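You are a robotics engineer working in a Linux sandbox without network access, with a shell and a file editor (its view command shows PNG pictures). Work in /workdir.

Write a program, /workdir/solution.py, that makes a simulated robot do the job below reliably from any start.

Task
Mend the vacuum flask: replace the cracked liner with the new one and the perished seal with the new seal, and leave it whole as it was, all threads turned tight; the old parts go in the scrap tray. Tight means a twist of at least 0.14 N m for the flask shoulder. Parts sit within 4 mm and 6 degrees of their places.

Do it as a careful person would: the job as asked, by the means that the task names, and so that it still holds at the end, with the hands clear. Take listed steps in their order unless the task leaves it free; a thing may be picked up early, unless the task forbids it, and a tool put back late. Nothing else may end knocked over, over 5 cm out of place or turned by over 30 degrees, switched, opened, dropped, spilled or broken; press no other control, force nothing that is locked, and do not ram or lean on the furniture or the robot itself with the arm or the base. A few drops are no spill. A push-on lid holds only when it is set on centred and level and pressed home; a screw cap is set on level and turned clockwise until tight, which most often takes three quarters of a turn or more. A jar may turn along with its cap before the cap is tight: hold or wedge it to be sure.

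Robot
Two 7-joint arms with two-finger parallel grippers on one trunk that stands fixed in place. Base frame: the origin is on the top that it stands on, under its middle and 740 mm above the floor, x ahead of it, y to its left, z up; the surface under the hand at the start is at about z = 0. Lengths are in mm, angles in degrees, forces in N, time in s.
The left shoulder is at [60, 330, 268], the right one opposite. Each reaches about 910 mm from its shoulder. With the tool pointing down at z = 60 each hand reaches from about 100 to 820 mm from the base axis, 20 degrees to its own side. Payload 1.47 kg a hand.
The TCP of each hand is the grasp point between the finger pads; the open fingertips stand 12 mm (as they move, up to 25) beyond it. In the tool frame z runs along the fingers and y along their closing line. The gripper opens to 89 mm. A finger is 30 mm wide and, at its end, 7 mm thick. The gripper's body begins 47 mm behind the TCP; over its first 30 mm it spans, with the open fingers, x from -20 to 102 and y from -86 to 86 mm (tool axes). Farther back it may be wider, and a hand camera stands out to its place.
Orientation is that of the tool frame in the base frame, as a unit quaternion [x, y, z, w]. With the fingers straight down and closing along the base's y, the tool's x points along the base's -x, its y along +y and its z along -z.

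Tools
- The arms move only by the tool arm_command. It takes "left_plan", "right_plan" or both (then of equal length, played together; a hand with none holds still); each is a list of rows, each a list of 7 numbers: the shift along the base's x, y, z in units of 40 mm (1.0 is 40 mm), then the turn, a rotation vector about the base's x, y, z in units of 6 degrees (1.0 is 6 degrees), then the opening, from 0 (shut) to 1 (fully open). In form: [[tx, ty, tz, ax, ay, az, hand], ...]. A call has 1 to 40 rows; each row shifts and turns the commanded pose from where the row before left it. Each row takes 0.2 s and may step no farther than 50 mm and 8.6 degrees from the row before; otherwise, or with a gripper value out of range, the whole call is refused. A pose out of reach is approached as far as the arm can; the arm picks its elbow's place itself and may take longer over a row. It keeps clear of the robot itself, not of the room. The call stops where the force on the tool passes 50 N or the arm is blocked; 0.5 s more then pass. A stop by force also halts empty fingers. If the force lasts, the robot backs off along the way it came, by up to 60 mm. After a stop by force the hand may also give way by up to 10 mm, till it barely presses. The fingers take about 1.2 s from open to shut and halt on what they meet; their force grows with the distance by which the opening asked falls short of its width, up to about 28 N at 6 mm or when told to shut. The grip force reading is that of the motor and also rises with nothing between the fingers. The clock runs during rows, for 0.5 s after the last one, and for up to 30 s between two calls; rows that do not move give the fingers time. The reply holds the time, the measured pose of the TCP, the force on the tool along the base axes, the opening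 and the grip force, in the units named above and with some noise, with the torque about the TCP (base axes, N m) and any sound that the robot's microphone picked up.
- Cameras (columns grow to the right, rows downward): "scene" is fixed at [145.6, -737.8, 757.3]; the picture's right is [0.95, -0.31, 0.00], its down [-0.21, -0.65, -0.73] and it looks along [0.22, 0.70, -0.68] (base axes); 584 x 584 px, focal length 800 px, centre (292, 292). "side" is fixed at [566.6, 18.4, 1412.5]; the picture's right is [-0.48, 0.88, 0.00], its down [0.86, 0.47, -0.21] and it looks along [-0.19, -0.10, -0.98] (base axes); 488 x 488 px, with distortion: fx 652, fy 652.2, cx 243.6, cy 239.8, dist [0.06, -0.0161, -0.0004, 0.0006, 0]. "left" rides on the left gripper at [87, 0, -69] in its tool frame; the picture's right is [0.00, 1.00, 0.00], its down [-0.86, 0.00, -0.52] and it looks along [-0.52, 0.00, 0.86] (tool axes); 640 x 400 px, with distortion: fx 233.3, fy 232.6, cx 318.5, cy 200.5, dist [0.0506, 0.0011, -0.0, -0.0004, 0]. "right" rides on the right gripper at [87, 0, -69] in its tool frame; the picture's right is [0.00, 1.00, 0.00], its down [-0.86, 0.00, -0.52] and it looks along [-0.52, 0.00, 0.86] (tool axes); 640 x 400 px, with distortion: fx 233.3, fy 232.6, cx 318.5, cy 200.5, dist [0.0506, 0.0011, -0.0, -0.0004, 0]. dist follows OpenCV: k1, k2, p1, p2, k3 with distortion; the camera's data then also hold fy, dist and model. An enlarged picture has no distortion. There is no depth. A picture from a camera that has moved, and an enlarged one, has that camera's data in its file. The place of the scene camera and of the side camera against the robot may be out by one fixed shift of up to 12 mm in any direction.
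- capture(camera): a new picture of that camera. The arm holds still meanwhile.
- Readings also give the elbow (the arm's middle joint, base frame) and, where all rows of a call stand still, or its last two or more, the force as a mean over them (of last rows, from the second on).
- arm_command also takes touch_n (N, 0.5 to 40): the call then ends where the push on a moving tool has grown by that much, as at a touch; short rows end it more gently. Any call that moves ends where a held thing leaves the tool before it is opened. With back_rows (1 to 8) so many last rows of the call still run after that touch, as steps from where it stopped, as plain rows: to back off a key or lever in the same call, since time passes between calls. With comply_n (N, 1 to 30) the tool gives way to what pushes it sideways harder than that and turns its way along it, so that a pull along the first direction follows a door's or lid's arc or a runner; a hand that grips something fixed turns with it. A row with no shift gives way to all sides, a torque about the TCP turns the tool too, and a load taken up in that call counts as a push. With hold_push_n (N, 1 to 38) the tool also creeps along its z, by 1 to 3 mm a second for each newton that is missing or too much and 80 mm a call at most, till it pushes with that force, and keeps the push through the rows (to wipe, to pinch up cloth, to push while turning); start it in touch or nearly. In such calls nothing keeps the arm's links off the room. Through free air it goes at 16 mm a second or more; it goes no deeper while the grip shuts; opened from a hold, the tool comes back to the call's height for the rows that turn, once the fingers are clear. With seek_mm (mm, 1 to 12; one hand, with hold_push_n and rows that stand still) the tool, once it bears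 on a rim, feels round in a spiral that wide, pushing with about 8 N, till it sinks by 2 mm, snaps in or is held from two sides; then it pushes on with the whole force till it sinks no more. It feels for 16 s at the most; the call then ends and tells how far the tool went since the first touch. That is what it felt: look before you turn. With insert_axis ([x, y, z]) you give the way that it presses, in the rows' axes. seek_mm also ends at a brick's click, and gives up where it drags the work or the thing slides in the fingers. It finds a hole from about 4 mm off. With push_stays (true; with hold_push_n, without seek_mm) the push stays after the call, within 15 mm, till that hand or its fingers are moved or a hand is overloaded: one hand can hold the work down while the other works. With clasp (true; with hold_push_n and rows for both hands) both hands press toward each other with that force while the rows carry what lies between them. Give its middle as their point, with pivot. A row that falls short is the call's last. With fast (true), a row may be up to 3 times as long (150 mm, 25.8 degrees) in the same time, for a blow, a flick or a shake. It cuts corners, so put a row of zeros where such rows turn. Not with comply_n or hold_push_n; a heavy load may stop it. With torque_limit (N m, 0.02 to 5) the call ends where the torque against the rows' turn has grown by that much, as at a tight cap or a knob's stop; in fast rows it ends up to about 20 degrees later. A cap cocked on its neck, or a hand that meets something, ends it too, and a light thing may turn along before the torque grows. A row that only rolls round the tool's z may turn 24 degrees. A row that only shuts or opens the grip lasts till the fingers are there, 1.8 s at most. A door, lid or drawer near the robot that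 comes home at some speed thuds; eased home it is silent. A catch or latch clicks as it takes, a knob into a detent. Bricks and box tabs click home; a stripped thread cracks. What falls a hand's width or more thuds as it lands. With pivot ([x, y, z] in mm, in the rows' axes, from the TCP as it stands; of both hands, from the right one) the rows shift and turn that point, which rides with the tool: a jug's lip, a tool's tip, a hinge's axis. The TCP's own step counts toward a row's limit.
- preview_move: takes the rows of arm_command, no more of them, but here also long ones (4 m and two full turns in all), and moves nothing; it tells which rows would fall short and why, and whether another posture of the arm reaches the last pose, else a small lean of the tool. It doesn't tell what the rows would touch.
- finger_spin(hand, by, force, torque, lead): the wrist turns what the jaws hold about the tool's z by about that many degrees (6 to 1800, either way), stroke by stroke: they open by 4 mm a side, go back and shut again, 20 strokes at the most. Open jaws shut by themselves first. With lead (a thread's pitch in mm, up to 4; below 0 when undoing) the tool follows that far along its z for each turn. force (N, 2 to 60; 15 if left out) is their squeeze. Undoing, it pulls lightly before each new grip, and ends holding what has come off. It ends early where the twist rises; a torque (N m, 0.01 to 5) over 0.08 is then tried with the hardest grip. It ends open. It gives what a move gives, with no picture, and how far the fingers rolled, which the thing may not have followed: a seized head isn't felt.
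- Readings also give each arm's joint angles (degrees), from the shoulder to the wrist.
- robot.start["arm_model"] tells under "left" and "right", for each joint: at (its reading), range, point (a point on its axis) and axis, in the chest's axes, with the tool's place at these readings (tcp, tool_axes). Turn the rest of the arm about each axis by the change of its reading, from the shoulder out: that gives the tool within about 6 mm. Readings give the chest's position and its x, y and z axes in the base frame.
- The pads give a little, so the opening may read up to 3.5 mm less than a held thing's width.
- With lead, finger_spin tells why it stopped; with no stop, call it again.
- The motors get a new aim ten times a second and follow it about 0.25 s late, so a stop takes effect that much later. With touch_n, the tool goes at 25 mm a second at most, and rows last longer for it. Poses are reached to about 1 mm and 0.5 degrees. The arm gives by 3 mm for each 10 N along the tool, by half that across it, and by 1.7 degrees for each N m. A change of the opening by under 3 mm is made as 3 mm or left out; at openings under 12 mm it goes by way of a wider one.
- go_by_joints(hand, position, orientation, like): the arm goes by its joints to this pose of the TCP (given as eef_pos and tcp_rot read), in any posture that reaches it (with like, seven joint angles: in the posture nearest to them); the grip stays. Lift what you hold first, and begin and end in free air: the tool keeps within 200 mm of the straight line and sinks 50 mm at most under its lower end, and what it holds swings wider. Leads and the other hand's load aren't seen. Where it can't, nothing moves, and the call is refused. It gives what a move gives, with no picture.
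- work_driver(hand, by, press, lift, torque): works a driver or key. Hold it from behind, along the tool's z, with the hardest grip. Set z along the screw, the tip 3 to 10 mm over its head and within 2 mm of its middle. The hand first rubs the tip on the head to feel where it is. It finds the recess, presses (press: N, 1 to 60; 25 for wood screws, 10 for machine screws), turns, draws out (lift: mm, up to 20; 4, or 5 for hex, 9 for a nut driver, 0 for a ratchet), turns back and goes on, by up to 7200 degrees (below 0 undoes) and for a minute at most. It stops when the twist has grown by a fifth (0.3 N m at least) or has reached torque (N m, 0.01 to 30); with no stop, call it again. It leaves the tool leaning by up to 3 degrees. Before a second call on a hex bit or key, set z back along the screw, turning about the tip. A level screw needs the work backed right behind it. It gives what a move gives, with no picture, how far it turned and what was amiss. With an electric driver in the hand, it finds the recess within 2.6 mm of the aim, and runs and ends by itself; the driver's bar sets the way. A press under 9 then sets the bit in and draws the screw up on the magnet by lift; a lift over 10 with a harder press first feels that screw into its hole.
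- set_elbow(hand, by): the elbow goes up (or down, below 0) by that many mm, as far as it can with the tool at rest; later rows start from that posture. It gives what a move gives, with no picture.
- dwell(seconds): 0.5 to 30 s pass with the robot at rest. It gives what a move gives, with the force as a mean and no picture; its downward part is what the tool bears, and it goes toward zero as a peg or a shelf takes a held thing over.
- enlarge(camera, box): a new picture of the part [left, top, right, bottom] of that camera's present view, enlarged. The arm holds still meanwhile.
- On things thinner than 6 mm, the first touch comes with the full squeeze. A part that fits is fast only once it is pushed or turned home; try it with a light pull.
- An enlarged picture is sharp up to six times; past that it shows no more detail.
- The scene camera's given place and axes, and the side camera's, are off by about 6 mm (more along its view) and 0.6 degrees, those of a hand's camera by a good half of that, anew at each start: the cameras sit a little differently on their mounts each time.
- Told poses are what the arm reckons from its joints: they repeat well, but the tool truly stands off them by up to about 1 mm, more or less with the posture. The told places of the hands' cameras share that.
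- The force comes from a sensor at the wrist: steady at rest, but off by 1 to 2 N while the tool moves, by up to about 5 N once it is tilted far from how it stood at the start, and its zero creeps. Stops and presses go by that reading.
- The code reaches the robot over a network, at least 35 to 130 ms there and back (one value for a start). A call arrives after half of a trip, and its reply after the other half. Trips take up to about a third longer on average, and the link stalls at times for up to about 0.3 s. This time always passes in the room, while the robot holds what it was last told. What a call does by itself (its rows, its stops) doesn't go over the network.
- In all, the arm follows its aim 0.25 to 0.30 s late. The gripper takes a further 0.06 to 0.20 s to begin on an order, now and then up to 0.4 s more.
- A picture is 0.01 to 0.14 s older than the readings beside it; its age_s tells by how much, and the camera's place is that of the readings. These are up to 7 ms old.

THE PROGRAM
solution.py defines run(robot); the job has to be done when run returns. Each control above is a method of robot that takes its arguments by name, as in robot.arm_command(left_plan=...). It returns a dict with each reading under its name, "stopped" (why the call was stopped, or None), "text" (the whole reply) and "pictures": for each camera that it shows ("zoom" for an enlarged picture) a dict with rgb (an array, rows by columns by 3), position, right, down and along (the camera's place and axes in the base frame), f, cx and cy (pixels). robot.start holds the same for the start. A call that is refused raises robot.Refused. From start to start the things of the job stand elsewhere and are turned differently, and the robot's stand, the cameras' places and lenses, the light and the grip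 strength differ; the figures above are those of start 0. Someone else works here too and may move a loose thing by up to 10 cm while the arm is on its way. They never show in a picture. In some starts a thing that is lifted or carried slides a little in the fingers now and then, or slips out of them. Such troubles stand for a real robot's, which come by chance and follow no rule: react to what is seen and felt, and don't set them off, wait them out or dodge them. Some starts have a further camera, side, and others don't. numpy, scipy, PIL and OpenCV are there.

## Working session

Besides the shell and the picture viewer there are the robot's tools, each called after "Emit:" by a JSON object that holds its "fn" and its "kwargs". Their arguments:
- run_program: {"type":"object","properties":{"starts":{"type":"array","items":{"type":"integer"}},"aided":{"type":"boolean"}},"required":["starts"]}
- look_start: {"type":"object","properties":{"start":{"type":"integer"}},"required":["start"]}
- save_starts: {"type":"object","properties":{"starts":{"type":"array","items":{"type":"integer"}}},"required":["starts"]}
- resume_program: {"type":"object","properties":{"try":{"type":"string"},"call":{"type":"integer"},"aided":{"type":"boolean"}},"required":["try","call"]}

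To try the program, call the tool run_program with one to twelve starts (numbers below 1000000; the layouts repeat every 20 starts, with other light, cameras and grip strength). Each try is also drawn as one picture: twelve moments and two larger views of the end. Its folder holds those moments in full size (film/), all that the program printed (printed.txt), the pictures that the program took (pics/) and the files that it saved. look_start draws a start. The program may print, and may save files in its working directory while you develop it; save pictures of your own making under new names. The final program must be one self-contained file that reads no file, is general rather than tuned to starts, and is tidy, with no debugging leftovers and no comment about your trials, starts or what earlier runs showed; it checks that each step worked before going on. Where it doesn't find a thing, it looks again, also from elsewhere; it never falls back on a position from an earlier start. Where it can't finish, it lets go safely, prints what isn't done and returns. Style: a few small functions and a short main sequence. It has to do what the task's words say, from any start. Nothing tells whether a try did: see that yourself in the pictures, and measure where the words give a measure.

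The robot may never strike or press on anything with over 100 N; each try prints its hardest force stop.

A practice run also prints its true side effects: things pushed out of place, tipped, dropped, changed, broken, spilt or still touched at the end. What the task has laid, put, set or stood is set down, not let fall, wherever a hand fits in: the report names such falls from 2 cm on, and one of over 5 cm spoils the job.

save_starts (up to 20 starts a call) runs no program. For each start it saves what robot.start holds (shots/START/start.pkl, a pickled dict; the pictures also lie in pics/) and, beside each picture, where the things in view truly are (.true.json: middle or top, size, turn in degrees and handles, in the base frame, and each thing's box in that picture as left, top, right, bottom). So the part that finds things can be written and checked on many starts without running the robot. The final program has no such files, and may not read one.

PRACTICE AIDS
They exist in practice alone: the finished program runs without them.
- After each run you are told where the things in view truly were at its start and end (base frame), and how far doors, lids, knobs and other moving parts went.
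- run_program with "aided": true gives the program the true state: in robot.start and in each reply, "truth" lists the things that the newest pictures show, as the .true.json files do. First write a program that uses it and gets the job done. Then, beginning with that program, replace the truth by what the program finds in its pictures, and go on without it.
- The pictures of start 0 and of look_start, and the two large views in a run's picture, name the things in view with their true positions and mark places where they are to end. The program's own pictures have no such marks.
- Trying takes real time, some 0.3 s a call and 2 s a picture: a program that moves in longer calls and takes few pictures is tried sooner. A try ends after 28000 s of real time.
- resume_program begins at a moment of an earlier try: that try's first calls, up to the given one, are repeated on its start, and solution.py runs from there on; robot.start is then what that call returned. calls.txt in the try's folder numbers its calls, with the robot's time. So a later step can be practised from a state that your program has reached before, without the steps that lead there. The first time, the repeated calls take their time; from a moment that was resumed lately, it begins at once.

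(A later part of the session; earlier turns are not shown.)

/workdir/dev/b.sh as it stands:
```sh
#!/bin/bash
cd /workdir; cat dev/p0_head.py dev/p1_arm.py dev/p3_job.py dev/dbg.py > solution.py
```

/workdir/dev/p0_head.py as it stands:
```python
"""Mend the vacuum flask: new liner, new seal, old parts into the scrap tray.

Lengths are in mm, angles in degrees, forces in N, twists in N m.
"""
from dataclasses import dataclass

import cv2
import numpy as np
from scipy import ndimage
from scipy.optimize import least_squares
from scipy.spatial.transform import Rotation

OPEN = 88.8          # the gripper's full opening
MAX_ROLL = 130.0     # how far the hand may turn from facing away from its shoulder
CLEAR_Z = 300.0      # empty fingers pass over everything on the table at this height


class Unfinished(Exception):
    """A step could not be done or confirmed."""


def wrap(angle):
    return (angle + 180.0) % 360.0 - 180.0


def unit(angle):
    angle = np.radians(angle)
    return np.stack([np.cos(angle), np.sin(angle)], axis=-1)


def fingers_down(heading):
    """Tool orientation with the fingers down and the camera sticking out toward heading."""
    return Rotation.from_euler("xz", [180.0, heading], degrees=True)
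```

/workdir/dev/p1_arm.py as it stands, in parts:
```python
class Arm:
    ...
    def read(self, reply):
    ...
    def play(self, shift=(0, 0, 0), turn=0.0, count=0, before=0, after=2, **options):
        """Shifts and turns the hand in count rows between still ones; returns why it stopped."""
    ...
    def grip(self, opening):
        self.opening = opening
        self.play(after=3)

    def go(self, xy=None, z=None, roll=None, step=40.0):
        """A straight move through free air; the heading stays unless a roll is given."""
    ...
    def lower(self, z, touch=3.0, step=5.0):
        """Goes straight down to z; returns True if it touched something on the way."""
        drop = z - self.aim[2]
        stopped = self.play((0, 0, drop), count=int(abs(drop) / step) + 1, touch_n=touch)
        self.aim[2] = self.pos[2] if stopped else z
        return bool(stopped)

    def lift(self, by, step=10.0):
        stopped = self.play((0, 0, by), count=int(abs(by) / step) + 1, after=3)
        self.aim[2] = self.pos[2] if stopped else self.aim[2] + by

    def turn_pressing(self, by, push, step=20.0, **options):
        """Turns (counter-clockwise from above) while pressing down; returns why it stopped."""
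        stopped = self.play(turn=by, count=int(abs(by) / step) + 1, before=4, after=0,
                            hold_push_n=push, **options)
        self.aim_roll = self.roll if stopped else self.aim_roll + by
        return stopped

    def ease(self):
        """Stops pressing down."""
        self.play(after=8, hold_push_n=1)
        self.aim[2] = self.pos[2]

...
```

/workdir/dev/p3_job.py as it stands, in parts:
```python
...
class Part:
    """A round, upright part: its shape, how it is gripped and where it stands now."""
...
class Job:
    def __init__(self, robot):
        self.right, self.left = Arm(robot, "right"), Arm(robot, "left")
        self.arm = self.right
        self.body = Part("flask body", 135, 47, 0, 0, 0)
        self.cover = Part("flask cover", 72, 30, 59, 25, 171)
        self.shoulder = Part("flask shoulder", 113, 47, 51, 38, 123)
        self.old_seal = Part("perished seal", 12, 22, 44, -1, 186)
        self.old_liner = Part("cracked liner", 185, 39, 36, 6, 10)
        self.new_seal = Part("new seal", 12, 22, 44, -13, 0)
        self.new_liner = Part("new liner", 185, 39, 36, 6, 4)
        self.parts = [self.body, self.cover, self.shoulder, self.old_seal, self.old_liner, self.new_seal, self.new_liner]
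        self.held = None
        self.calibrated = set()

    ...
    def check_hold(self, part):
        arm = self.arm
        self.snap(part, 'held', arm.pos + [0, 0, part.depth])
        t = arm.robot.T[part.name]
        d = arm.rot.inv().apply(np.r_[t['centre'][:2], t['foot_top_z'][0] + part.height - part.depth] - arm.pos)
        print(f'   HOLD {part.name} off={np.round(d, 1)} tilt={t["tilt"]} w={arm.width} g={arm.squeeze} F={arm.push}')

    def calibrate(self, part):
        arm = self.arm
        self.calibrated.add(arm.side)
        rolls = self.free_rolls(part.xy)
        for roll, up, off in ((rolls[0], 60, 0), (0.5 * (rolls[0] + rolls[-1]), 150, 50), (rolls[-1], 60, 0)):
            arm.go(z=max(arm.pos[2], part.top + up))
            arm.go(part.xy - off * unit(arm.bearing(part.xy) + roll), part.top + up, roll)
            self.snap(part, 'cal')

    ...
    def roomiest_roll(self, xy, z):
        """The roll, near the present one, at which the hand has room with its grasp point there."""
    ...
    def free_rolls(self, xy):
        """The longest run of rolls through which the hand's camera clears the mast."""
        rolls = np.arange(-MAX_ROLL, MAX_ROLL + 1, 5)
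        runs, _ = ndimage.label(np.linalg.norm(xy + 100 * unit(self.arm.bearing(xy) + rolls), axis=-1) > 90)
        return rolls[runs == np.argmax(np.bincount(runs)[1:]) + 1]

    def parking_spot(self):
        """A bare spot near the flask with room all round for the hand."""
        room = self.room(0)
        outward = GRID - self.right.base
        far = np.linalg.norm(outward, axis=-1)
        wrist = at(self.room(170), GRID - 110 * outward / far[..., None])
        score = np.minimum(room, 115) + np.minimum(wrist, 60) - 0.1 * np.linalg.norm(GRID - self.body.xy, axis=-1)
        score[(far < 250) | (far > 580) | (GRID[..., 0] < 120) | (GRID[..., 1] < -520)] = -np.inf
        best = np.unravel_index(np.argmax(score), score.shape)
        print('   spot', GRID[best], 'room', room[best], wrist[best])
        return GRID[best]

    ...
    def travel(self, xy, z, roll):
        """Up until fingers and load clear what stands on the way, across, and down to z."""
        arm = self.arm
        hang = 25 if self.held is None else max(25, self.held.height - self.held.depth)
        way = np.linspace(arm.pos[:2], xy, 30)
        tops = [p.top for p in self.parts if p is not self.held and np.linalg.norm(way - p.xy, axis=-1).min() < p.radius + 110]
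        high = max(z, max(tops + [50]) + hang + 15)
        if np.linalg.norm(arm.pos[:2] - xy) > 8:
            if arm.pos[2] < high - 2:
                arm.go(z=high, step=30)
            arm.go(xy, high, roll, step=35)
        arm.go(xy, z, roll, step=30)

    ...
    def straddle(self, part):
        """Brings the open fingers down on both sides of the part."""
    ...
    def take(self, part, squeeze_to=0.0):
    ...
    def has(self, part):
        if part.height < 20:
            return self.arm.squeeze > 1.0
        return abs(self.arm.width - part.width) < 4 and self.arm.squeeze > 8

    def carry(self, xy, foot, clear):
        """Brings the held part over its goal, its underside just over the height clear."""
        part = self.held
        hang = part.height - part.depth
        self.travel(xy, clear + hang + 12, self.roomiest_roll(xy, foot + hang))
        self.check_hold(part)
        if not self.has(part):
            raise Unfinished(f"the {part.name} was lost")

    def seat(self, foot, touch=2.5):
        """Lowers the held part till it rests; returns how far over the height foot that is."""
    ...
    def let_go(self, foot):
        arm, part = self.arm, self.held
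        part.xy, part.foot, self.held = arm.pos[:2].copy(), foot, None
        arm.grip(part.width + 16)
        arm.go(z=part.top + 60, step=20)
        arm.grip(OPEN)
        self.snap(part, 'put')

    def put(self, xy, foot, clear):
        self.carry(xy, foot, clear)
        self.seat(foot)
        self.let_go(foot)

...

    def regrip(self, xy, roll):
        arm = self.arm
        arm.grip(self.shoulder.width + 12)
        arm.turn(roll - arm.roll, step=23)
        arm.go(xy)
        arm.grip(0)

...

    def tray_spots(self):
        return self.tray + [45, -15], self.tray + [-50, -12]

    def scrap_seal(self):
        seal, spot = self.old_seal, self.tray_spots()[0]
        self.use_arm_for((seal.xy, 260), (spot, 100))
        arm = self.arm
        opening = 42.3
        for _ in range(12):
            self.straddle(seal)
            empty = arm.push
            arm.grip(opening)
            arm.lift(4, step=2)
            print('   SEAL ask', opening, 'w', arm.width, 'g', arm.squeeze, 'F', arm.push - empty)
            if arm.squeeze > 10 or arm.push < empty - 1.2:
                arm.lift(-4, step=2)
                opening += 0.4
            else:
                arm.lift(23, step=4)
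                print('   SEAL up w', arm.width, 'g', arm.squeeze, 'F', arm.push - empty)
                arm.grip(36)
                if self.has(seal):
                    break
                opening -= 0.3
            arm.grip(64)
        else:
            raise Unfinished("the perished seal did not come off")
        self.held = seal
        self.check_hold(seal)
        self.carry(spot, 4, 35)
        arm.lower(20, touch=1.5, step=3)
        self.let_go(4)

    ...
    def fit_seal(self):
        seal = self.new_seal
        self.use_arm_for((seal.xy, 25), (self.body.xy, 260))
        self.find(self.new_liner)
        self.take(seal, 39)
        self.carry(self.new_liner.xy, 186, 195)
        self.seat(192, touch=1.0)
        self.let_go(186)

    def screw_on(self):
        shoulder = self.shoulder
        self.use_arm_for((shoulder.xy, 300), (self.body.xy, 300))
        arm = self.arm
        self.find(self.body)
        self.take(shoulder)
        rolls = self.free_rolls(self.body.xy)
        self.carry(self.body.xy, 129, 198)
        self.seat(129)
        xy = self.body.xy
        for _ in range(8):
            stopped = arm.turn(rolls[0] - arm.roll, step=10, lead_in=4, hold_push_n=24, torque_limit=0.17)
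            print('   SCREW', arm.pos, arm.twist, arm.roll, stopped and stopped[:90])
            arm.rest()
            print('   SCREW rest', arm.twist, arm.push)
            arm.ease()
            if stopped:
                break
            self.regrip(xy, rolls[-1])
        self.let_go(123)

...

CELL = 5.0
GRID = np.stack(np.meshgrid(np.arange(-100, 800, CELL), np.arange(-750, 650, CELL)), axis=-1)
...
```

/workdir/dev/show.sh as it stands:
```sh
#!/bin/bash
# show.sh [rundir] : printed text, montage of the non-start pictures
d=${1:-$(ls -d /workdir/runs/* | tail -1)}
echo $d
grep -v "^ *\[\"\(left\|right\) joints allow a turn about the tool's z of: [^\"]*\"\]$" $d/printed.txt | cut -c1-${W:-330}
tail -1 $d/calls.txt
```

```bash
cd /workdir; python3 - <<'E'
s=open('dev/p3_job.py').read()
i=s.index('    def regrip'); j=s.index('    def tray_spots')
s=s[:i]+'''    def regrip(self, z, roll):
        arm = self.arm
        arm.grip(self.shoulder.width + 12)
        arm.go(z=z)
        arm.go(roll=roll)
        arm.grip(0)

    def peek(self):
        self.arm.robot.tag = 'peek'
        self.arm.robot.capture(camera=self.arm.side)

    def unscrew(self):
        arm, shoulder = self.arm, self.shoulder
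        self.straddle(shoulder)
        rolls = self.free_rolls(shoulder.xy)
        turned = 0
        while turned < 1500:
            self.regrip(shoulder.grasp + turned * PITCH / 360, rolls[0])
            if turned == 0:
                arm.turn_pressing(16, 28, step=4)
                self.peek()
            stopped = arm.turn_pressing(rolls[-1] - arm.aim_roll, 16, step=16, torque_limit=0.08)
            turned += arm.aim_roll - rolls[0]
            print('   UNSCREW', turned, stopped)
            arm.ease()
            self.peek()
            if stopped or turned > 700:
                arm.lift(8, step=4)
                if arm.push > -2.4:
                    break
                arm.lower(arm.aim[2] - 12, touch=4.5, step=3)
        else:
            raise Unfinished("the shoulder did not come off")
        self.held = shoulder
        self.check_hold(shoulder)
        arm.lift(70, step=14)
        self.put(self.parking_spot(), 0, 0)

'''+s[j:]
s=s.replace("opening = 42.3","opening = 41.7").replace('Part("perished seal", 12, 22, 44, -1, 186)','Part("perished seal", 12, 22, 44, 9, 186)')
s=s.replace("arm.lift(23, step=4)","arm.lift(30, step=6)").replace("                arm.grip(36)\n","                arm.grip(34)\n")
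s=s.replace("""        if part.height < 20:
            return self.arm.squeeze > 1.0
""","""        if part.height < 20:
            self.peek()
            t = self.arm.robot.T[part.name]
            return np.linalg.norm(t['centre'] - self.arm.pos) < 22
""")
s=s.replace("arm.lower(20, touch=1.5, step=3)","arm.lower(27, touch=1.5, step=4)")
s=s.replace("self.take(seal, 39)","self.take(seal, 41.3)").replace("self.seat(192, touch=1.0)","self.seat(186, touch=1.0)")
i=s.index('        self.carry(self.body.xy, 129, 198)'); j=s.index('        self.let_go(123)')
s=s[:i]+'''        self.carry(self.body.xy, 129, 198, rolls[-1])
        self.seat(129)
        turned = 0
        for _ in range(8):
            start = arm.aim_roll
            stopped = arm.turn_pressing(rolls[0] - start, 16, step=12, torque_limit=0.08)
            turned += start - arm.aim_roll
            print('   SCREW', turned, arm.pos, arm.twist, stopped)
            if stopped:
                self.peek()
                for _ in range(6):
                    stopped = arm.turn_pressing(-3, 28, step=1.5)
                    arm.play(after=3)
                    print('   TIGHT', arm.roll, arm.twist, arm.push)
                    if arm.twist > 0.22:
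                        break
            arm.ease()
            self.peek()
            if arm.twist > 0.1 or turned > 800 or arm.aim_roll > rolls[0] + 1:
                break
            self.regrip(arm.aim[2], rolls[-1])
'''+s[j:]
s=s.replace("def carry(self, xy, foot, clear):","def carry(self, xy, foot, clear, roll=None):").replace("self.travel(xy, clear + hang + 12, self.roomiest_roll(xy, foot + hang))","self.travel(xy, clear + hang + 12, self.roomiest_roll(xy, foot + hang) if roll is None else roll)")
s=s.replace("far = np.linalg.norm(outward, axis=-1)","far = np.linalg.norm(outward, axis=-1) + 1e-6")
s=s.replace("CELL = 5.0","PITCH = 3.0\nCELL = 5.0")
s=s.replace("arm.pos[2] < high - 2","arm.aim[2] < high - 2").replace("max(arm.pos[2], part.top + up)","max(arm.aim[2], part.top + up)")
s=s.replace("""        arm.grip(part.width + 16)
        arm.go(z=part.top + 60, step=20)
        arm.grip(OPEN)
""","""        arm.grip(part.width + 16)
        arm.go(z=part.top + 60, step=20)
""")
open('dev/p3_job.py','w').write(s)
E
dev/b.sh
```

```text
(no output)
```

Emit:
{"fn": "run_program", "kwargs": {"starts": [1,0], "aided": true}}

```text
start 1: the program ran to its end; ended at 278 s after 198 calls; force stops 0; side effects: none; picture: runs/021_start1/film.png
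truly, at the start (base frame, mm): flask body middle [233.0, -90.0, 68.0], turned -86.0 degrees; new liner middle [427.0, -298.0, 96.0], turned -123.0 degrees; new seal middle [451.0, -11.0, 6.0], turned 118.0 degrees; flask cover middle [231.0, -65.0, 207.0], turned -86.0 degrees; flask shoulder middle [231.0, -65.0, 166.0], turned -86.0 degrees; scrap tray top [383.0, 250.0, 4.0], turned 90.0 degrees; liner carton middle [427.0, -298.0, 25.0], turned -123.0 degrees
truly, at the end (base frame, mm): flask body middle [244.0, -84.0, 68.0], turned -64.0 degrees; new liner middle [235.0, -62.0, 103.0], turned -71.0 degrees; new seal middle [459.0, 5.0, 6.0], turned 112.0 degrees; pouring ring middle [382.0, -146.0, 88.0], turned 126.0 degrees; cork stopper middle [381.0, -146.0, 84.0], turned 127.0 degrees; flask cover middle [150.0, 75.0, 36.0], turned -136.0 degrees; flask shoulder middle [382.0, -146.0, 43.0], turned 126.0 degrees; cracked liner middle [334.0, 238.0, 97.0], turned -57.0 degrees; scrap tray top [383.0, 250.0, 4.0], turned 90.0 degrees; scrap tray middle [383.0, 250.0, 18.0], turned -90.0 degrees; flask leaflet middle [642.0, 250.0, 133.0], turned -98.0 degrees; liner carton middle [427.0, -298.0, 25.0], turned -123.0 degrees
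 0.01] w=64.0 g=0.1 j=[60, 26, -21, 118, 14, 38, -119]
 183  261.9 r 6 {'touch_n': 3.0} p=[455.0, 1.2, 25.0] h=150 F=[0.08, 0.22, 0.24] M=[0.0, 0.0, 0.01] w=64.0 g=0.1 j=[59, 28, -19, 118, 15, 36, -120]
 184  263.5 r 3  p=[455.0, 1.2, 25.2] h=150 F=[0.02, 0.22, 0.52] M=[-0.05, -0.01, 0.01] w=41.6 g=0.4 j=[59, 28, -19, 118, 15, 36, -120]
 185 r capture peek
      T new seal [456.0, 0.0, 6.0] yaw 113.0 tilt 0 [0.0, 12.0]
 186  265.7 r 7  p=[455.2, 1.5, 40.2] h=150 F=[-0.21, 0.14, -0.04] M=[-0.04, -0.02, 0.02] w=40.7 g=0.1 j=[59, 26, -20, 118, 14, 38, -119]
 187 r capture peek
 188  267.6 r 3  p=[455.2, 1.5, 40.2] h=150 F=[-0.19, 0.2, -0.04] M=[-0.03, -0.03, 0.0] w=64.0 g=0.1 j=[59, 26, -20, 118, 14, 38, -119]
 189  268.9 r 3  p=[455.1, 1.2, 72.7] h=150 F=[-0.1, 0.2, 0.1] M=[-0.03, -0.02, 0.02] w=88.8 g=0.1 j=[60, 22, -21, 117, 11, 42, -117]
 190 r capture look:new seal
 191 r enlarge look:new seal
   MOVED new seal [3. 4.]
 192  270.1 r 2  p=[458.1, 5.1, 44.2] h=150 F=[0.1, 0.4, 0.1] M=[-0.06, 0.0, 0.01] w=64.0 g=0.1 j=[58, 26, -19, 117, 13, 39, -118]
 193  272.0 r 6 {'touch_n': 3.0} p=[457.9, 5.2, 25.2] h=150 F=[0.27, 0.29, 0.04] M=[-0.04, 0.02, 0.02] w=64.0 g=0.1 j=[58, 28, -18, 117, 14, 36, -119]
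 194  273.6 r 3  p=[457.9, 5.2, 25.2] h=150 F=[0.3, 0.27, 0.24] M=[-0.08, 0.04, 0.01] w=41.2 g=0.4 j=[59, 29, -19, 117, 15, 36, -120]
 195 r capture peek
      T new seal [459.0, 5.0, 6.0] yaw 112.0 tilt 0 [0.0, 12.0]
 196  275.8 r 7  p=[457.9, 5.2, 40.4] h=150 F=[0.11, 0.22, -0.03] M=[-0.03, 0.02, 0.0] w=41.6 g=0.8 j=[59, 27, -20, 117, 14, 38, -119]
 197 r capture peek
      T new seal [459.0, 5.0, 14.0] yaw 112.0 tilt 0 [8.0, 20.0]
 198  277.5 r 3  p=[457.9, 5.2, 40.4] h=150 F=[0.16, 0.22, 0.01] M=[-0.04, 0.0, 0.0] w=64.5 g=0.0 j=[59, 27, -20, 117, 14, 38, -119]
Not done: the new seal could not be picked up
FINAL {'flask body': ([244.0, -84.0, 68.0], -64.0, 0), 'new liner': ([235.0, -62.0, 103.0], -71.0, 0), 'new seal': ([459.0, 5.0, 14.0], 112.0, 0), 'flask cover': ([150.0, 75.0, 36.0], -136.0, 0), 'flask shoulder': ([382.0, -146.0, 43.0], 126.0, 0), 'liner carton': ([427.0, -298.0, 25.0], -123.0, 0), 'scrap tray': ([383.0, 250.0, 18.0], -90.0, 0), 'pouring ring': ([382.0, -146.0, 88.0], 126.0, 0), 'cork stopper': ([381.0, -146.0, 84.0], 127.0, 0), 'cracked liner': ([334.0, 238.0, 97.0], -57.0, 0), 'perished seal': ([431.0, 237.0, 10.0], -48.0, 0), 'flask leaflet': ([642.0, 250.0, 133.0], -98.0, 0), 'spares carton': ([683.0, -480.0, 60.0], -86.0, 0)}
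REAL 232

start 0: the program crashed; ended at 228 s after 157 calls; force stops 0; side effects: none; picture: runs/021_start0/film.png
truly, at the start (base frame, mm): flask body middle [357.0, -154.0, 68.0], turned -68.0 degrees; new liner middle [419.0, -347.0, 96.0], turned -122.0 degrees; new seal middle [169.0, -246.0, 6.0], turned 30.0 degrees; flask cover middle [348.0, -131.0, 207.0], turned -68.0 degrees; flask shoulder middle [348.0, -131.0, 166.0], turned -68.0 degrees; scrap tray top [383.0, 150.0, 4.0], turned 90.0 degrees; scrap tray middle [383.0, 150.0, 18.0], turned -90.0 degrees; flask leaflet middle [637.0, 69.0, 133.0], turned -84.0 degrees; liner carton middle [419.0, -347.0, 25.0], turned -122.0 degrees
truly, at the end (base frame, mm): flask body middle [369.0, -145.0, 68.0], turned -46.0 degrees; new liner middle [353.0, -128.0, 103.0], turned -44.0 degrees; new seal middle [169.0, -246.0, 6.0], turned 30.0 degrees; pouring ring middle [163.0, 39.0, 88.0], turned -95.0 degrees; cork stopper middle [162.0, 37.0, 84.0], turned -95.0 degrees; flask cover middle [190.0, -108.0, 36.0], turned 17.0 degrees; flask shoulder middle [163.0, 39.0, 43.0], turned -95.0 degrees; cracked liner middle [335.0, 142.0, 97.0], turned -131.0 degrees; perished seal middle [430.0, 136.0, 10.0], turned 137.0 degrees; scrap tray top [383.0, 150.0, 4.0], turned 90.0 degrees
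0.6, -0.2] M=[-0.08, 0.02, -0.09] w=52.4 g=0.0 j=[-1, -12, 0, 51, 1, 101, 0]
REFUSED go_by_joints it found no way there; nothing moved
FINAL {'flask body': ([369.0, -145.0, 68.0], -46.0, 0), 'new liner': ([353.0, -128.0, 103.0], -44.0, 0), 'new seal': ([169.0, -246.0, 6.0], 30.0, 0), 'flask cover': ([190.0, -108.0, 36.0], 17.0, 0), 'flask shoulder': ([163.0, 39.0, 43.0], -95.0, 0), 'scrap tray': ([383.0, 150.0, 18.0], -90.0, 0), 'flask leaflet': ([637.0, 69.0, 133.0], -84.0, 0), 'liner carton': ([419.0, -347.0, 25.0], -122.0, 0), 'pouring ring': ([163.0, 39.0, 88.0], -95.0, 0), 'cork stopper': ([162.0, 37.0, 84.0], -95.0, 0), 'cracked liner': ([335.0, 142.0, 97.0], -131.0, 0), 'perished seal': ([430.0, 136.0, 10.0], 137.0, 0), 'spares carton': ([683.0, -580.0, 60.0], -86.0, 0)}
REAL 196
Traceback (most recent call last):
  File "solution.py", line 602, in run
    _run(spy)
    ~~~~^^^^^
  File "solution.py", line 548, in run
    step()
    ~~~~^^
  File "solution.py", line 483, in fit_seal
    self.use_arm_for((seal.xy, 25), (self.body.xy, 260))
    ~~~~~~~~~~~~~~~~^^^^^^^^^^^^^^^^^^^^^^^^^^^^^^^^^^^^
  File "solution.py", line 288, in use_arm_for
    self.arm.swing_over(places[0][0], CLEAR_Z + 60)
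    ~~~~~~~~~~~~~~~~~~~^^^^^^^^^^^^^^^^^^^^^^^^^^^^
  File "solution.py", line 138, in swing_over
    self.swing([*xy, z], fingers_down(bearing), [bearing, lean, 0, bend, 0, 180 - lean - bend, 0])
    ~~~~~~~~~~^^^^^^^^^^^^^^^^^^^^^^^^^^^^^^^^^^^^^^^^^^^^^^^^^^^^^^^^^^^^^^^^^^^^^^^^^^^^^^^^^^^^
  File "solution.py", line 126, in swing
    self.read(self.robot.go_by_joints(
              ~~~~~~~~~~~~~~~~~~~~~~~^
  File "solution.py", line 576, in g
    r = f(**k)
Refused: it found no way there; nothing moved
```

```bash
cd /workdir; W=190 dev/show.sh runs/021_start1 | grep -v "enlarge" | sed -n '50,290p' | sed 's/ j=\[[^]]*\]//'
```

```text
  39 r capture put:flask cover
      T flask cover [150.0, 75.0, 36.0] yaw -136.0 tilt 0 [0.0, 72.0]
STEP unscrew
  41   59.8 r 7  p=[149.5, 74.5, 296.3] h=77 F=[0.0, 0.1, 0.3] M=[-0.01, -0.01, 0.0] w=88.8 g=0.0
  42   61.9 r 7  p=[230.7, -65.0, 295.3] h=127 F=[0.0, -0.1, 0.0] M=[0.01, 0.0, 0.01] w=88.8 g=0.0
  43 r capture look:flask shoulder
      T pouring ring [231.0, -65.0, 211.0] yaw -86.0 tilt 0 [201.0, 221.0]
      T cork stopper [231.0, -65.0, 207.0] yaw -86.0 tilt 0 [178.0, 236.0]
  45   63.1 r 2  p=[230.9, -65.2, 267.9] h=127 F=[-0.2, 0.1, 0.2] M=[-0.01, -0.03, 0.01] w=70.8 g=0.2
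  46   67.2 r 17 {'touch_n': 3.0} p=[230.8, -64.4, 196.8] h=127 F=[0.21, 0.05, 0.17] M=[-0.02, 0.02, 0.01] w=70.8 g=0.0
  47   68.8 r 3  p=[230.8, -64.4, 196.8] h=127 F=[0.21, 0.0, 0.23] M=[-0.03, 0.04, 0.01] w=62.8 g=0.1
  48   71.4 r 10  p=[231.0, -64.9, 196.9] h=-73 F=[-0.1, 0.1, 0.4] M=[-0.02, -0.02, 0.01] w=62.8 g=0.2
  49   73.3 r 3  p=[231.0, -64.8, 196.8] h=-73 F=[0.11, 0.15, 0.45] M=[-0.03, -0.01, 0.01] w=50.8 g=21.7
  50   75.7 r 9 {'hold_push_n': 28} p=[233.9, -61.0, 193.8] h=-57 F=[-1.5, -1.9, 27.1] M=[-0.45, 0.44, -0.21] w=50.8 g=21.8
  51 r capture peek
      T flask body [239.0, -87.0, 67.0] yaw -80.0 tilt 0 [0.0, 135.0]
      T pouring ring [235.0, -61.0, 211.0] yaw -69.0 tilt 0 [201.0, 221.0]
      T cork stopper [234.0, -61.0, 207.0] yaw -69.0 tilt 0 [178.0, 236.0]
      T flask shoulder [234.0, -62.0, 166.0] yaw -69.0 tilt 0 [123.0, 209.0]
  52   80.5 r 20 {'hold_push_n': 16, 'torque_limit': 0.08} p=[233.4, -61.3, 195.9] h=-173 F=[3.4, 0.3, 15.2] M=[-0.41, 0.11, -0.03] w=50.8 g=21.5
   UNSCREW 260.0 None
  53   82.7 r 8 {'hold_push_n': 1} p=[231.4, -64.4, 196.0] h=-173 F=[1.69, 1.32, 3.18] M=[0.04, -0.04, 0.01] w=50.8 g=20.7
  54 r capture peek
      T flask body [237.0, -88.0, 68.0] yaw -75.0 tilt 0 [0.0, 136.0]
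      T pouring ring [230.0, -65.0, 214.0] yaw 175.0 tilt 0 [203.0, 224.0]
      T cork stopper [230.0, -65.0, 210.0] yaw 175.0 tilt 0 [180.0, 239.0]
      T flask shoulder [230.0, -64.0, 169.0] yaw 175.0 tilt 0 [125.0, 212.0]
  55   84.5 r 3  p=[231.4, -64.9, 196.1] h=-173 F=[0.3, 0.41, -0.02] M=[-0.03, 0.02, 0.01] w=62.8 g=0.0
  56   85.5 r 2  p=[231.2, -64.8, 200.2] h=-173 F=[0.1, -0.1, -0.1] M=[0.0, 0.01, 0.0] w=62.8 g=0.0
  57   88.8 r 13  p=[231.4, -64.9, 201.0] h=-73 F=[0.2, 0.2, 0.1] M=[-0.03, 0.02, 0.02] w=62.8 g=0.0
  58   90.7 r 3  p=[231.5, -64.9, 200.9] h=-73 F=[0.29, 0.24, 0.31] M=[-0.05, 0.03, 0.01] w=51.7 g=21.2
  59   97.5 r 21 {'hold_push_n': 16, 'torque_limit': 0.08} p=[232.4, -61.6, 199.3] h=-173 F=[-1.8, 0.1, 13.9] M=[-0.1, -0.04, -0.02] w=51.7 g=21.6
   UNSCREW 520.0 None
  60   99.8 r 8 {'hold_push_n': 1} p=[231.1, -65.2, 199.3] h=-173 F=[-0.02, 1.74, 2.77] M=[0.01, -0.01, -0.02] w=51.7 g=21.6
  61 r capture peek
      T flask body [241.0, -89.0, 68.0] yaw -68.0 tilt 0 [0.0, 135.0]
      T pouring ring [231.0, -65.0, 216.0] yaw 75.0 tilt 0 [206.0, 226.0]
      T cork stopper [231.0, -65.0, 212.0] yaw 75.0 tilt 0 [183.0, 241.0]
      T flask shoulder [231.0, -65.0, 170.0] yaw 75.0 tilt 0 [127.0, 214.0]
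  62  101.3 r 3  p=[231.1, -65.1, 199.2] h=-173 F=[-0.05, 0.19, 0.48] M=[-0.03, 0.0, 0.01] w=62.8 g=0.1
  63  102.4 r 2  p=[231.3, -65.3, 202.7] h=-173 F=[0.0, 0.3, 0.1] M=[-0.05, -0.02, 0.0] w=62.8 g=0.0
  64  105.6 r 13  p=[231.0, -64.5, 202.5] h=-73 F=[-0.2, 0.0, -0.1] M=[0.0, -0.04, 0.01] w=62.8 g=0.1
  65  107.2 r 3  p=[231.3, -64.5, 202.5] h=-73 F=[0.27, 0.16, 0.08] M=[0.0, 0.0, 0.0] w=50.8 g=21.6
  66  113.8 r 21 {'hold_push_n': 16, 'torque_limit': 0.08} p=[232.8, -62.1, 202.7] h=151 F=[0.2, -0.4, 0.9] M=[0.01, 0.08, 0.02] w=50.8 g=21.4 STOP stopped 
   UNSCREW 743.9997018532788 stopped in row 20 (right hand): the torque grew by the amount asked; the commanded pose is now the measured one
  67  116.0 r 8 {'hold_push_n': 1} p=[233.0, -62.0, 202.6] h=151 F=[0.14, -0.38, 1.08] M=[0.04, 0.04, 0.0] w=50.8 g=21.9
  68 r capture peek
      T flask body [244.0, -85.0, 68.0] yaw -64.0 tilt 0 [0.0, 135.0]
      T pouring ring [233.0, -61.0, 218.0] yaw -62.0 tilt 0 [207.0, 228.0]
      T cork stopper [233.0, -62.0, 214.0] yaw -62.0 tilt 0 [184.0, 243.0]
      T flask shoulder [233.0, -62.0, 172.0] yaw -62.0 tilt 0 [129.0, 216.0]
  69  118.0 r 6  p=[233.1, -62.1, 210.3] h=151 F=[0.22, 0.16, -0.54] M=[-0.04, 0.01, 0.0] w=50.8 g=21.6
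  70 r capture held:flask shoulder
      T pouring ring [233.0, -62.0, 225.0] yaw -62.0 tilt 0 [215.0, 235.0]
      T cork stopper [233.0, -62.0, 221.0] yaw -62.0 tilt 0 [192.0, 250.0]
      T flask shoulder [233.0, -62.0, 180.0] yaw -62.0 tilt 0 [137.0, 224.0]
   HOLD flask shoulder off=[ 0.1  0.1 -1.7] tilt=0 w=50.8 g=21.6 F=-0.54
  72  120.6 r 9  p=[232.8, -61.8, 281.1] h=151 F=[-0.2, -0.12, -0.74] M=[0.0, -0.03, 0.0] w=50.8 g=21.4
   spot [ 380. -150.] room 117.04699910719626 60.20797289396148
  73  121.7 r 2  p=[232.6, -62.1, 287.8] h=151 F=[0.1, 0.2, -0.9] M=[-0.03, 0.0, 0.0] w=50.8 g=21.5
  74  126.7 r 22  p=[382.3, -146.1, 288.0] h=-21 F=[-0.3, 0.1, -0.8] M=[-0.02, -0.06, 0.01] w=50.8 g=21.8
  75  129.0 r 8  p=[381.7, -145.7, 87.0] h=-20 F=[-0.3, 0.1, -0.6] M=[-0.02, -0.05, 0.0] w=50.8 g=21.5
  76 r capture held:flask shoulder
      T pouring ring [382.0, -146.0, 102.0] yaw 126.0 tilt 0 [92.0, 112.0]
      T cork stopper [381.0, -147.0, 98.0] yaw 127.0 tilt 0 [69.0, 127.0]
      T flask shoulder [382.0, -146.0, 57.0] yaw 126.0 tilt 0 [13.0, 100.0]
   HOLD flask shoulder off=[ 0.4  0.2 -1. ] tilt=0 w=50.8 g=21.5 F=-0.6
  78  130.6 r 4 {'touch_n': 2.5} p=[382.1, -145.7, 80.9] h=-20 F=[0.24, -0.11, -0.54] M=[0.01, 0.01, 0.01] w=50.8 g=21.3
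  79  132.4 r 11 {'touch_n': 2.5} p=[382.4, -145.6, 73.6] h=-20 F=[0.0, 0.3, 0.2] M=[-0.03, -0.08, 0.03] w=50.8 g=21.2 STOP stopped in row 6 (right hand): the f
   seat flask shoulder over by -1.4 F 0.2
  80  134.1 r 3  p=[382.4, -145.6, 73.6] h=-20 F=[-0.14, -0.07, 0.11] M=[0.0, -0.04, 0.01] w=67.2 g=0.0
  81  136.0 r 6  p=[382.1, -146.3, 173.5] h=-20 F=[0.1, -0.1, -0.2] M=[0.01, 0.01, 0.01] w=67.2 g=0.1
  82 r capture put:flask shoulder
      T pouring ring [382.0, -146.0, 88.0] yaw 126.0 tilt 0 [78.0, 98.0]
      T cork stopper [381.0, -146.0, 84.0] yaw 127.0 tilt 0 [55.0, 113.0]
      T flask shoulder [382.0, -146.0, 43.0] yaw 126.0 tilt 0 [0.0, 86.0]
      T cracked liner [233.0, -62.0, 103.0] yaw -64.0 tilt 0 [10.0, 195.0]
STEP scrap_seal
  84  137.6 r 4  p=[382.2, -145.8, 258.5] h=-20 F=[0.0, 0.3, -0.1] M=[-0.05, -0.01, 0.02] w=88.8 g=0.1
  85  142.1 r 19  p=[232.7, -61.5, 258.5] h=127 F=[-0.1, 0.1, 0.0] M=[0.0, -0.03, 0.0] w=88.8 g=0.0
  86 r capture look:perished seal
      T perished seal [233.0, -62.0, 192.0] yaw -64.0 tilt 0 [186.0, 198.0]
   MOVED perished seal [2. 3.]
  88  143.3 r 2  p=[234.7, -58.3, 230.0] h=127 F=[0.0, 0.0, 0.0] M=[0.0, 0.0, 0.0] w=64.0 g=0.1
  89  146.2 r 11 {'touch_n': 3.0} p=[234.8, -58.1, 188.8] h=127 F=[0.13, 0.19, 0.14] M=[-0.02, 0.0, 0.01] w=64.0 g=0.0
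  90  147.8 r 3  p=[234.7, -58.2, 188.8] h=127 F=[-0.42, -0.22, 0.42] M=[-0.03, 0.0, 0.01] w=42.4 g=1.0
  91  149.7 r 6  p=[234.1, -58.6, 192.7] h=127 F=[-0.81, -0.42, -0.08] M=[0.01, -0.03, 0.0] w=42.0 g=0.5
   SEAL ask 41.7 w 42.0 g 0.5 F -0.22000000000000003
  92  152.1 r 9  p=[234.7, -58.3, 222.3] h=127 F=[-0.22, 0.04, 0.15] M=[-0.01, -0.03, 0.0] w=42.4 g=0.9
   SEAL up w 42.4 g 0.9 F 0.009999999999999981
  93  153.8 r 3  p=[234.8, -58.2, 222.7] h=127 F=[-0.12, 0.17, 0.01] M=[-0.05, -0.02, 0.01] w=34.4 g=0.7
  94 r capture peek
      T perished seal [238.0, -59.0, 210.0] yaw -66.0 tilt 18 [197.0, 224.0]
  95 r capture held:perished seal
   HOLD perished seal off=[-2.4  1.9 22.7] tilt=18 w=34.4 g=0.7 F=0.01
  97  155.3 r 2  p=[234.6, -58.6, 234.7] h=127 F=[0.0, 0.1, -0.1] M=[-0.02, 0.0, 0.0] w=34.4 g=1.2
  98  158.4 r 12  p=[429.8, 238.7, 235.1] h=147 F=[0.2, -0.1, 0.2] M=[0.01, 0.01, 0.0] w=34.4 g=1.0
  99  160.7 r 8  p=[429.6, 238.5, 49.4] h=147 F=[0.0, 0.3, 0.2] M=[-0.03, -0.01, 0.0] w=34.4 g=0.7
 100 r capture held:perished seal
      T perished seal [433.0, 239.0, 37.0] yaw -47.0 tilt 19 [23.0, 50.0]
      T flask leaflet [642.0, 250.0, 133.0] yaw -98.0 tilt 0 [0.0, 265.0]
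   HOLD perished seal off=[-2.5  2.1 23.4] tilt=19 w=34.4 g=0.7 F=0.2
 102 r capture peek
 103  163.1 r 8 {'touch_n': 1.5} p=[429.5, 238.6, 29.8] h=147 F=[0.0, 0.2, 0.1] M=[-0.04, 0.0, 0.01] w=34.4 g=0.9 STOP stopped in row 7 (right hand): the force
 104  164.7 r 3  p=[429.5, 238.7, 29.8] h=147 F=[0.03, 0.06, 0.07] M=[-0.03, 0.02, 0.01] w=60.5 g=0.0
 105  166.2 r 4  p=[429.0, 238.3, 76.4] h=147 F=[0.0, 0.3, -0.2] M=[-0.05, -0.01, 0.0] w=60.5 g=0.1
 106 r capture put:perished seal
      T perished seal [431.0, 237.0, 10.0] yaw -48.0 tilt 0 [4.0, 16.0]
STEP scrap_liner
 108  168.6 r 7  p=[429.4, 238.5, 254.7] h=147 F=[0.0, 0.3, 0.1] M=[-0.04, -0.01, 0.01] w=88.8 g=0.1
 109  171.6 r 12  p=[234.5, -58.7, 254.6] h=57 F=[0.1, 0.1, 0.0] M=[-0.01, 0.01, -0.01] w=88.8 g=0.0
 110 r capture look:cracked liner
 112  173.0 r 2  p=[235.0, -58.9, 226.4] h=57 F=[-0.1, 0.1, 0.0] M=[-0.02, -0.01, 0.0] w=56.1 g=0.1
 113  175.6 r 10 {'touch_n': 3.0} p=[234.7, -58.8, 188.5] h=57 F=[-0.11, 0.15, 0.17] M=[-0.03, -0.04, 0.01] w=56.1 g=0.0
 114  177.7 r 3  p=[234.7, -58.7, 188.6] h=57 F=[-0.1, 0.08, 0.32] M=[-0.02, -0.01, 0.0] w=35.9 g=21.7
 115  179.7 r 7  p=[234.7, -58.5, 204.0] h=57 F=[-0.22, 0.17, -2.02] M=[-0.02, -0.06, 0.01] w=35.9 g=21.7
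 116 r capture held:cracked liner
      T cracked liner [233.0, -62.0, 118.0] yaw -64.0 tilt 0 [25.0, 210.0]
   HOLD cracked liner off=[-3.9  0.5  0. ] tilt=0 w=35.9 g=21.7 F=-2.02
 118  183.0 r 12  p=[234.7, -59.0, 328.9] h=57 F=[0.09, -0.07, -1.68] M=[-0.01, 0.02, 0.01] w=35.9 g=21.2
 119  186.0 r 11  p=[334.9, 241.9, 328.8] h=64 F=[0.0, 0.2, -1.9] M=[-0.02, 0.0, 0.02] w=35.9 g=22.4
 120  187.7 r 5  p=[334.4, 241.2, 225.4] h=64 F=[0.0, 0.3, -1.7] M=[-0.04, -0.02, 0.0] w=35.9 g=22.0
 121 r capture held:cracked liner
      T cracked liner [333.0, 238.0, 140.0] yaw -57.0 tilt 0 [47.0, 233.0]
   HOLD cracked liner off=[-3.5  0.1 -0.6] tilt=0 w=35.9 g=22.0 F=-1.7
 123  190.5 r 10 {'touch_n': 2.5} p=[334.3, 241.4, 188.4] h=64 F=[0.1, 0.03, -1.85] M=[0.01, -0.02, 0.01] w=35.9 g=22.0
 124  192.4 r 11 {'touch_n': 2.5} p=[334.6, 241.9, 182.7] h=64 F=[-0.1, 0.0, -1.5] M=[0.03, -0.03, 0.01] w=35.9 g=21.6 STOP stopped in row 6 (right hand): the for
   seat cracked liner over by -0.3 F -1.5
 125  194.0 r 3  p=[334.6, 241.9, 182.6] h=64 F=[-0.01, -0.07, -0.24] M=[-0.01, -0.01, 0.0] w=52.5 g=0.0
 126  195.7 r 5  p=[334.7, 241.3, 249.2] h=64 F=[0.1, 0.2, 0.1] M=[-0.04, 0.0, 0.01] w=52.5 g=0.1
 127 r capture put:cracked liner
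      T cracked liner [334.0, 238.0, 97.0] yaw -57.0 tilt 0 [4.0, 189.0]
STEP fit_liner
 129  198.7 r 11  p=[234.6, -58.9, 229.2] h=57 F=[0.2, 0.0, 0.2] M=[-0.01, 0.02, 0.01] w=52.5 g=0.1
 130  200.0 r 3  p=[235.2, -58.7, 194.8] h=57 F=[-0.1, 0.3, 0.3] M=[-0.05, -0.02, -0.01] w=52.5 g=0.1
 131 r capture look:flask body
 133  201.4 r 3  p=[234.3, -59.0, 248.8] h=57 F=[-0.2, 0.3, 0.2] M=[-0.04, -0.03, 0.0] w=88.4 g=0.0
 134  204.1 r 10  p=[429.1, -295.2, 248.6] h=5 F=[-0.3, 0.3, 0.3] M=[-0.04, -0.05, 0.01] w=88.4 g=0.0
 135 r capture look:new liner
      T spares carton [683.0, -480.0, 60.0] yaw -86.0 tilt 0 [0.0, 120.0]
 137  205.3 r 2  p=[429.1, -294.7, 221.1] h=5 F=[-0.2, 0.3, 0.0] M=[-0.05, -0.04, 0.0] w=56.5 g=0.1
 138  208.0 r 10 {'touch_n': 3.0} p=[429.3, -294.7, 182.9] h=5 F=[-0.11, 0.39, 0.09] M=[-0.05, -0.04, 0.0] w=56.5 g=0.0
 139  209.9 r 3  p=[429.4, -294.8, 183.2] h=5 F=[-0.26, 0.29, 0.37] M=[-0.04, -0.04, 0.0] w=35.7 g=21.2
 140  211.9 r 7  p=[429.1, -294.5, 197.8] h=5 F=[-0.11, 0.13, -1.64] M=[-0.04, -0.02, 0.0] w=35.7 g=21.8
 141 r capture held:new liner
      T new liner [427.0, -296.0, 112.0] yaw -123.0 tilt 1 [18.0, 205.0]
   HOLD new liner off=[-2.2  1.3  0.8] tilt=1 w=35.7 g=21.8 F=-1.64
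 143  214.2 r 7  p=[428.8, -294.7, 242.8] h=5 F=[-0.16, -0.07, -1.6] M=[0.01, 0.0, 0.01] w=35.7 g=21.1
 144  215.7 r 4  p=[428.8, -294.8, 329.0] h=5 F=[-0.1, 0.1, -1.9] M=[-0.01, -0.02, -0.01] w=35.7 g=21.4
 145  218.3 r 10  p=[234.1, -58.4, 328.3] h=57 F=[-0.4, 0.0, -1.8] M=[-0.01, -0.06, 0.0] w=35.7 g=21.6
 146  219.4 r 2  p=[234.2, -58.7, 325.6] h=57 F=[-0.2, 0.2, -1.9] M=[-0.03, -0.03, 0.01] w=35.7 g=21.5
 147 r capture held:new liner
      T new liner [234.0, -61.0, 239.0] yaw -70.0 tilt 1 [146.0, 333.0]
   HOLD new liner off=[-2.   1.1  0.6] tilt=1 w=35.7 g=21.5 F=-1.9
 149  226.2 r 29 {'touch_n': 2.5} p=[234.5, -58.5, 193.4] h=57 F=[-0.16, 0.24, -1.61] M=[-0.02, -0.04, 0.01] w=35.7 g=21.8
 150  227.7 r 11 {'touch_n': 2.5} p=[234.6, -58.6, 189.2] h=57 F=[-0.1, 0.1, -1.8] M=[0.01, -0.03, 0.01] w=35.7 g=21.3 STOP stopped in row 4 (right hand): the
   seat new liner over by 0.2 F -1.8
 151  229.2 r 3  p=[234.7, -58.6, 189.2] h=57 F=[-0.02, -0.05, -0.27] M=[0.01, 0.0, 0.01] w=52.5 g=0.0
 152  230.8 r 5  p=[234.3, -58.9, 255.2] h=57 F=[0.0, 0.3, 0.1] M=[-0.05, 0.0, 0.0] w=52.5 g=0.1
 153 r capture put:new liner
      T new liner [235.0, -62.0, 103.0] yaw -71.0 tilt 0 [10.0, 195.0]
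STEP fit_seal
 155  232.3 r 2  p=[236.4, -55.0, 254.9] h=57 F=[-0.2, 0.0, 0.2] M=[-0.01, -0.03, 0.01] w=52.5 g=0.1
 156 r capture look:new liner
   MOVED new liner [ 0.4 -3.4]
 158  235.9 r 14  p=[452.2, -6.4, 235.7] h=159 F=[0.2, 0.3, -0.1] M=[-0.04, 0.02, 0.0] w=88.8 g=0.0
 159  238.0 r 7  p=[451.8, -7.1, 72.0] h=159 F=[0.2, 0.3, 0.3] M=[-0.05, 0.02, 0.0] w=88.8 g=0.0
 160 r capture look:new seal
 162  239.2 r 2  p=[451.6, -6.8, 43.6] h=159 F=[-0.1, 0.1, -0.2] M=[-0.01, -0.01, 0.01] w=64.0 g=0.1
 163  241.1 r 6 {'touch_n': 3.0} p=[452.1, -6.7, 25.0] h=159 F=[0.01, 0.2, 0.03] M=[-0.04, 0.0, 0.01] w=64.0 g=0.1
 164  242.7 r 3  p=[452.1, -6.7, 25.2] h=159 F=[-0.09, 0.13, 0.37] M=[-0.05, 0.0, 0.01] w=41.6 g=1.1
 165 r capture peek
      T new seal [453.0, -6.0, 6.0] yaw 114.0 tilt 0 [0.0, 12.0]
 166  244.9 r 7  p=[452.0, -6.7, 40.1] h=159 F=[-0.18, -0.04, 0.26] M=[-0.01, -0.03, 0.0] w=41.6 g=0.8
 167 r capture peek
      T new seal [453.0, -7.0, 14.0] yaw 114.0 tilt 0 [8.0, 21.0]
 168  246.7 r 3  p=[452.0, -6.7, 40.0] h=159 F=[-0.13, -0.01, 0.29] M=[0.0, -0.02, 0.0] w=63.6 g=0.0
 169  247.9 r 3  p=[452.0, -6.6, 72.8] h=159 F=[0.0, 0.2, -0.1] M=[-0.03, -0.01, 0.01] w=88.8 g=0.1
 170 r capture look:new seal
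      T new seal [452.0, -7.0, 6.0] yaw 114.0 tilt 0 [0.0, 12.0]
   MOVED new seal [1. 4.]
 172  249.2 r 2  p=[453.0, -2.4, 44.8] h=159 F=[0.2, 0.5, 0.3] M=[-0.08, 0.03, 0.01] w=63.6 g=0.2
 173  251.1 r 6 {'touch_n': 3.0} p=[453.0, -3.2, 25.3] h=159 F=[-0.05, 0.21, 0.11] M=[-0.03, -0.01, 0.0] w=63.6 g=0.0
 174  252.7 r 3  p=[453.1, -3.1, 25.4] h=159 F=[-0.14, 0.11, 0.34] M=[-0.04, -0.01, 0.0] w=40.3 g=1.9
 175 r capture peek
      T new seal [454.0, -3.0, 6.0] yaw 114.0 tilt 0 [0.0, 12.0]
 176  255.5 r 7  p=[453.7, -3.3, 40.3] h=159 F=[-0.11, 0.21, 0.09] M=[-0.03, -0.02, 0.0] w=42.4 g=0.1
 177 r capture peek
 178  257.5 r 3  p=[453.7, -3.3, 40.2] h=159 F=[-0.12, 0.21, 0.11] M=[-0.04, -0.03, 0.0] w=64.5 g=0.0
 179  258.8 r 3  p=[453.0, -2.8, 72.6] h=150 F=[0.2, 0.0, 0.1] M=[0.0, 0.03, 0.02] w=88.8 g=0.1
 180 r capture look:new seal
   MOVED new seal [2. 4.]
 182  260.0 r 2  p=[455.1, 0.9, 44.2] h=150 F=[0.0, 0.2, 0.3] M=[-0.03, 0.0, 0.01] w=64.0 g=0.1
 183  261.9 r 6 {'touch_n': 3.0} p=[455.0, 1.2, 25.0] h=150 F=[0.08, 0.22, 0.24] M=[0.0, 0.0, 0.01] w=64.0 g=0.1
 184  263.5 r 3  p=[455.0, 1.2, 25.2] h=150 F=[0.02, 0.22, 0.52] M=[-0.05, -0.01, 0.01] w=41.6 g=0.4
 185 r capture peek
      T new seal [456.0, 0.0, 6.0] yaw 113.0 tilt 0 [0.0, 12.0]
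 186  265.7 r 7  p=[455.2, 1.5, 40.2] h=150 F=[-0.21, 0.14, -0.04] M=[-0.04, -0.02, 0.02] w=40.7 g=0.1
 187 r capture peek
 188  267.6 r 3  p=[455.2, 1.5, 40.2] h=150 F=[-0.19, 0.2, -0.04] M=[-0.03, -0.03, 0.0] w=64.0 g=0.1
 189  268.9 r 3  p=[455.1, 1.2, 72.7] h=150 F=[-0.1, 0.2, 0.1] M=[-0.03, -0.02, 0.02] w=88.8 g=0.1
 190 r capture look:new seal
   MOVED new seal [3. 4.]
 192  270.1 r 2  p=[458.1, 5.1, 44.2] h=150 F=[0.1, 0.4, 0.1] M=[-0.06, 0.0, 0.01] w=64.0 g=0.1
 193  272.0 r 6 {'touch_n': 3.0} p=[457.9, 5.2, 25.2] h=150 F=[0.27, 0.29, 0.04] M=[-0.04, 0.02, 0.02] w=64.0 g=0.1
 194  273.6 r 3  p=[457.9, 5.2, 25.2] h=150 F=[0.3, 0.27, 0.24] M=[-0.08, 0.04, 0.01] w=41.2 g=0.4
 195 r capture peek
      T new seal [459.0, 5.0, 6.0] yaw 112.0 tilt 0 [0.0, 12.0]
 196  275.8 r 7  p=[457.9, 5.2, 40.4] h=150 F=[0.11, 0.22, -0.03] M=[-0.03, 0.02, 0.0] w=41.6 g=0.8
 197 r capture peek
      T new seal [459.0, 5.0, 14.0] yaw 112.0 tilt 0 [8.0, 20.0]
 198  277.5 r 3  p=[457.9, 5.2, 40.4] h=150 F=[0.16, 0.22, 0.01] M=[-0.04, 0.0, 0.0] w=64.5 g=0.0
Not done: the new seal could not be picked up
FINAL {'flask body': ([244.0, -84.0, 68.0], -64.0, 0), 'new liner': ([235.0, -62.0, 103.0], -71.0, 0), 'new seal': ([459.0, 5.0, 14.0], 112.0, 0), 'flask cover': ([150.0, 75.0, 36.0], -136.0
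REAL 232
198 277.5 s arm_command
```

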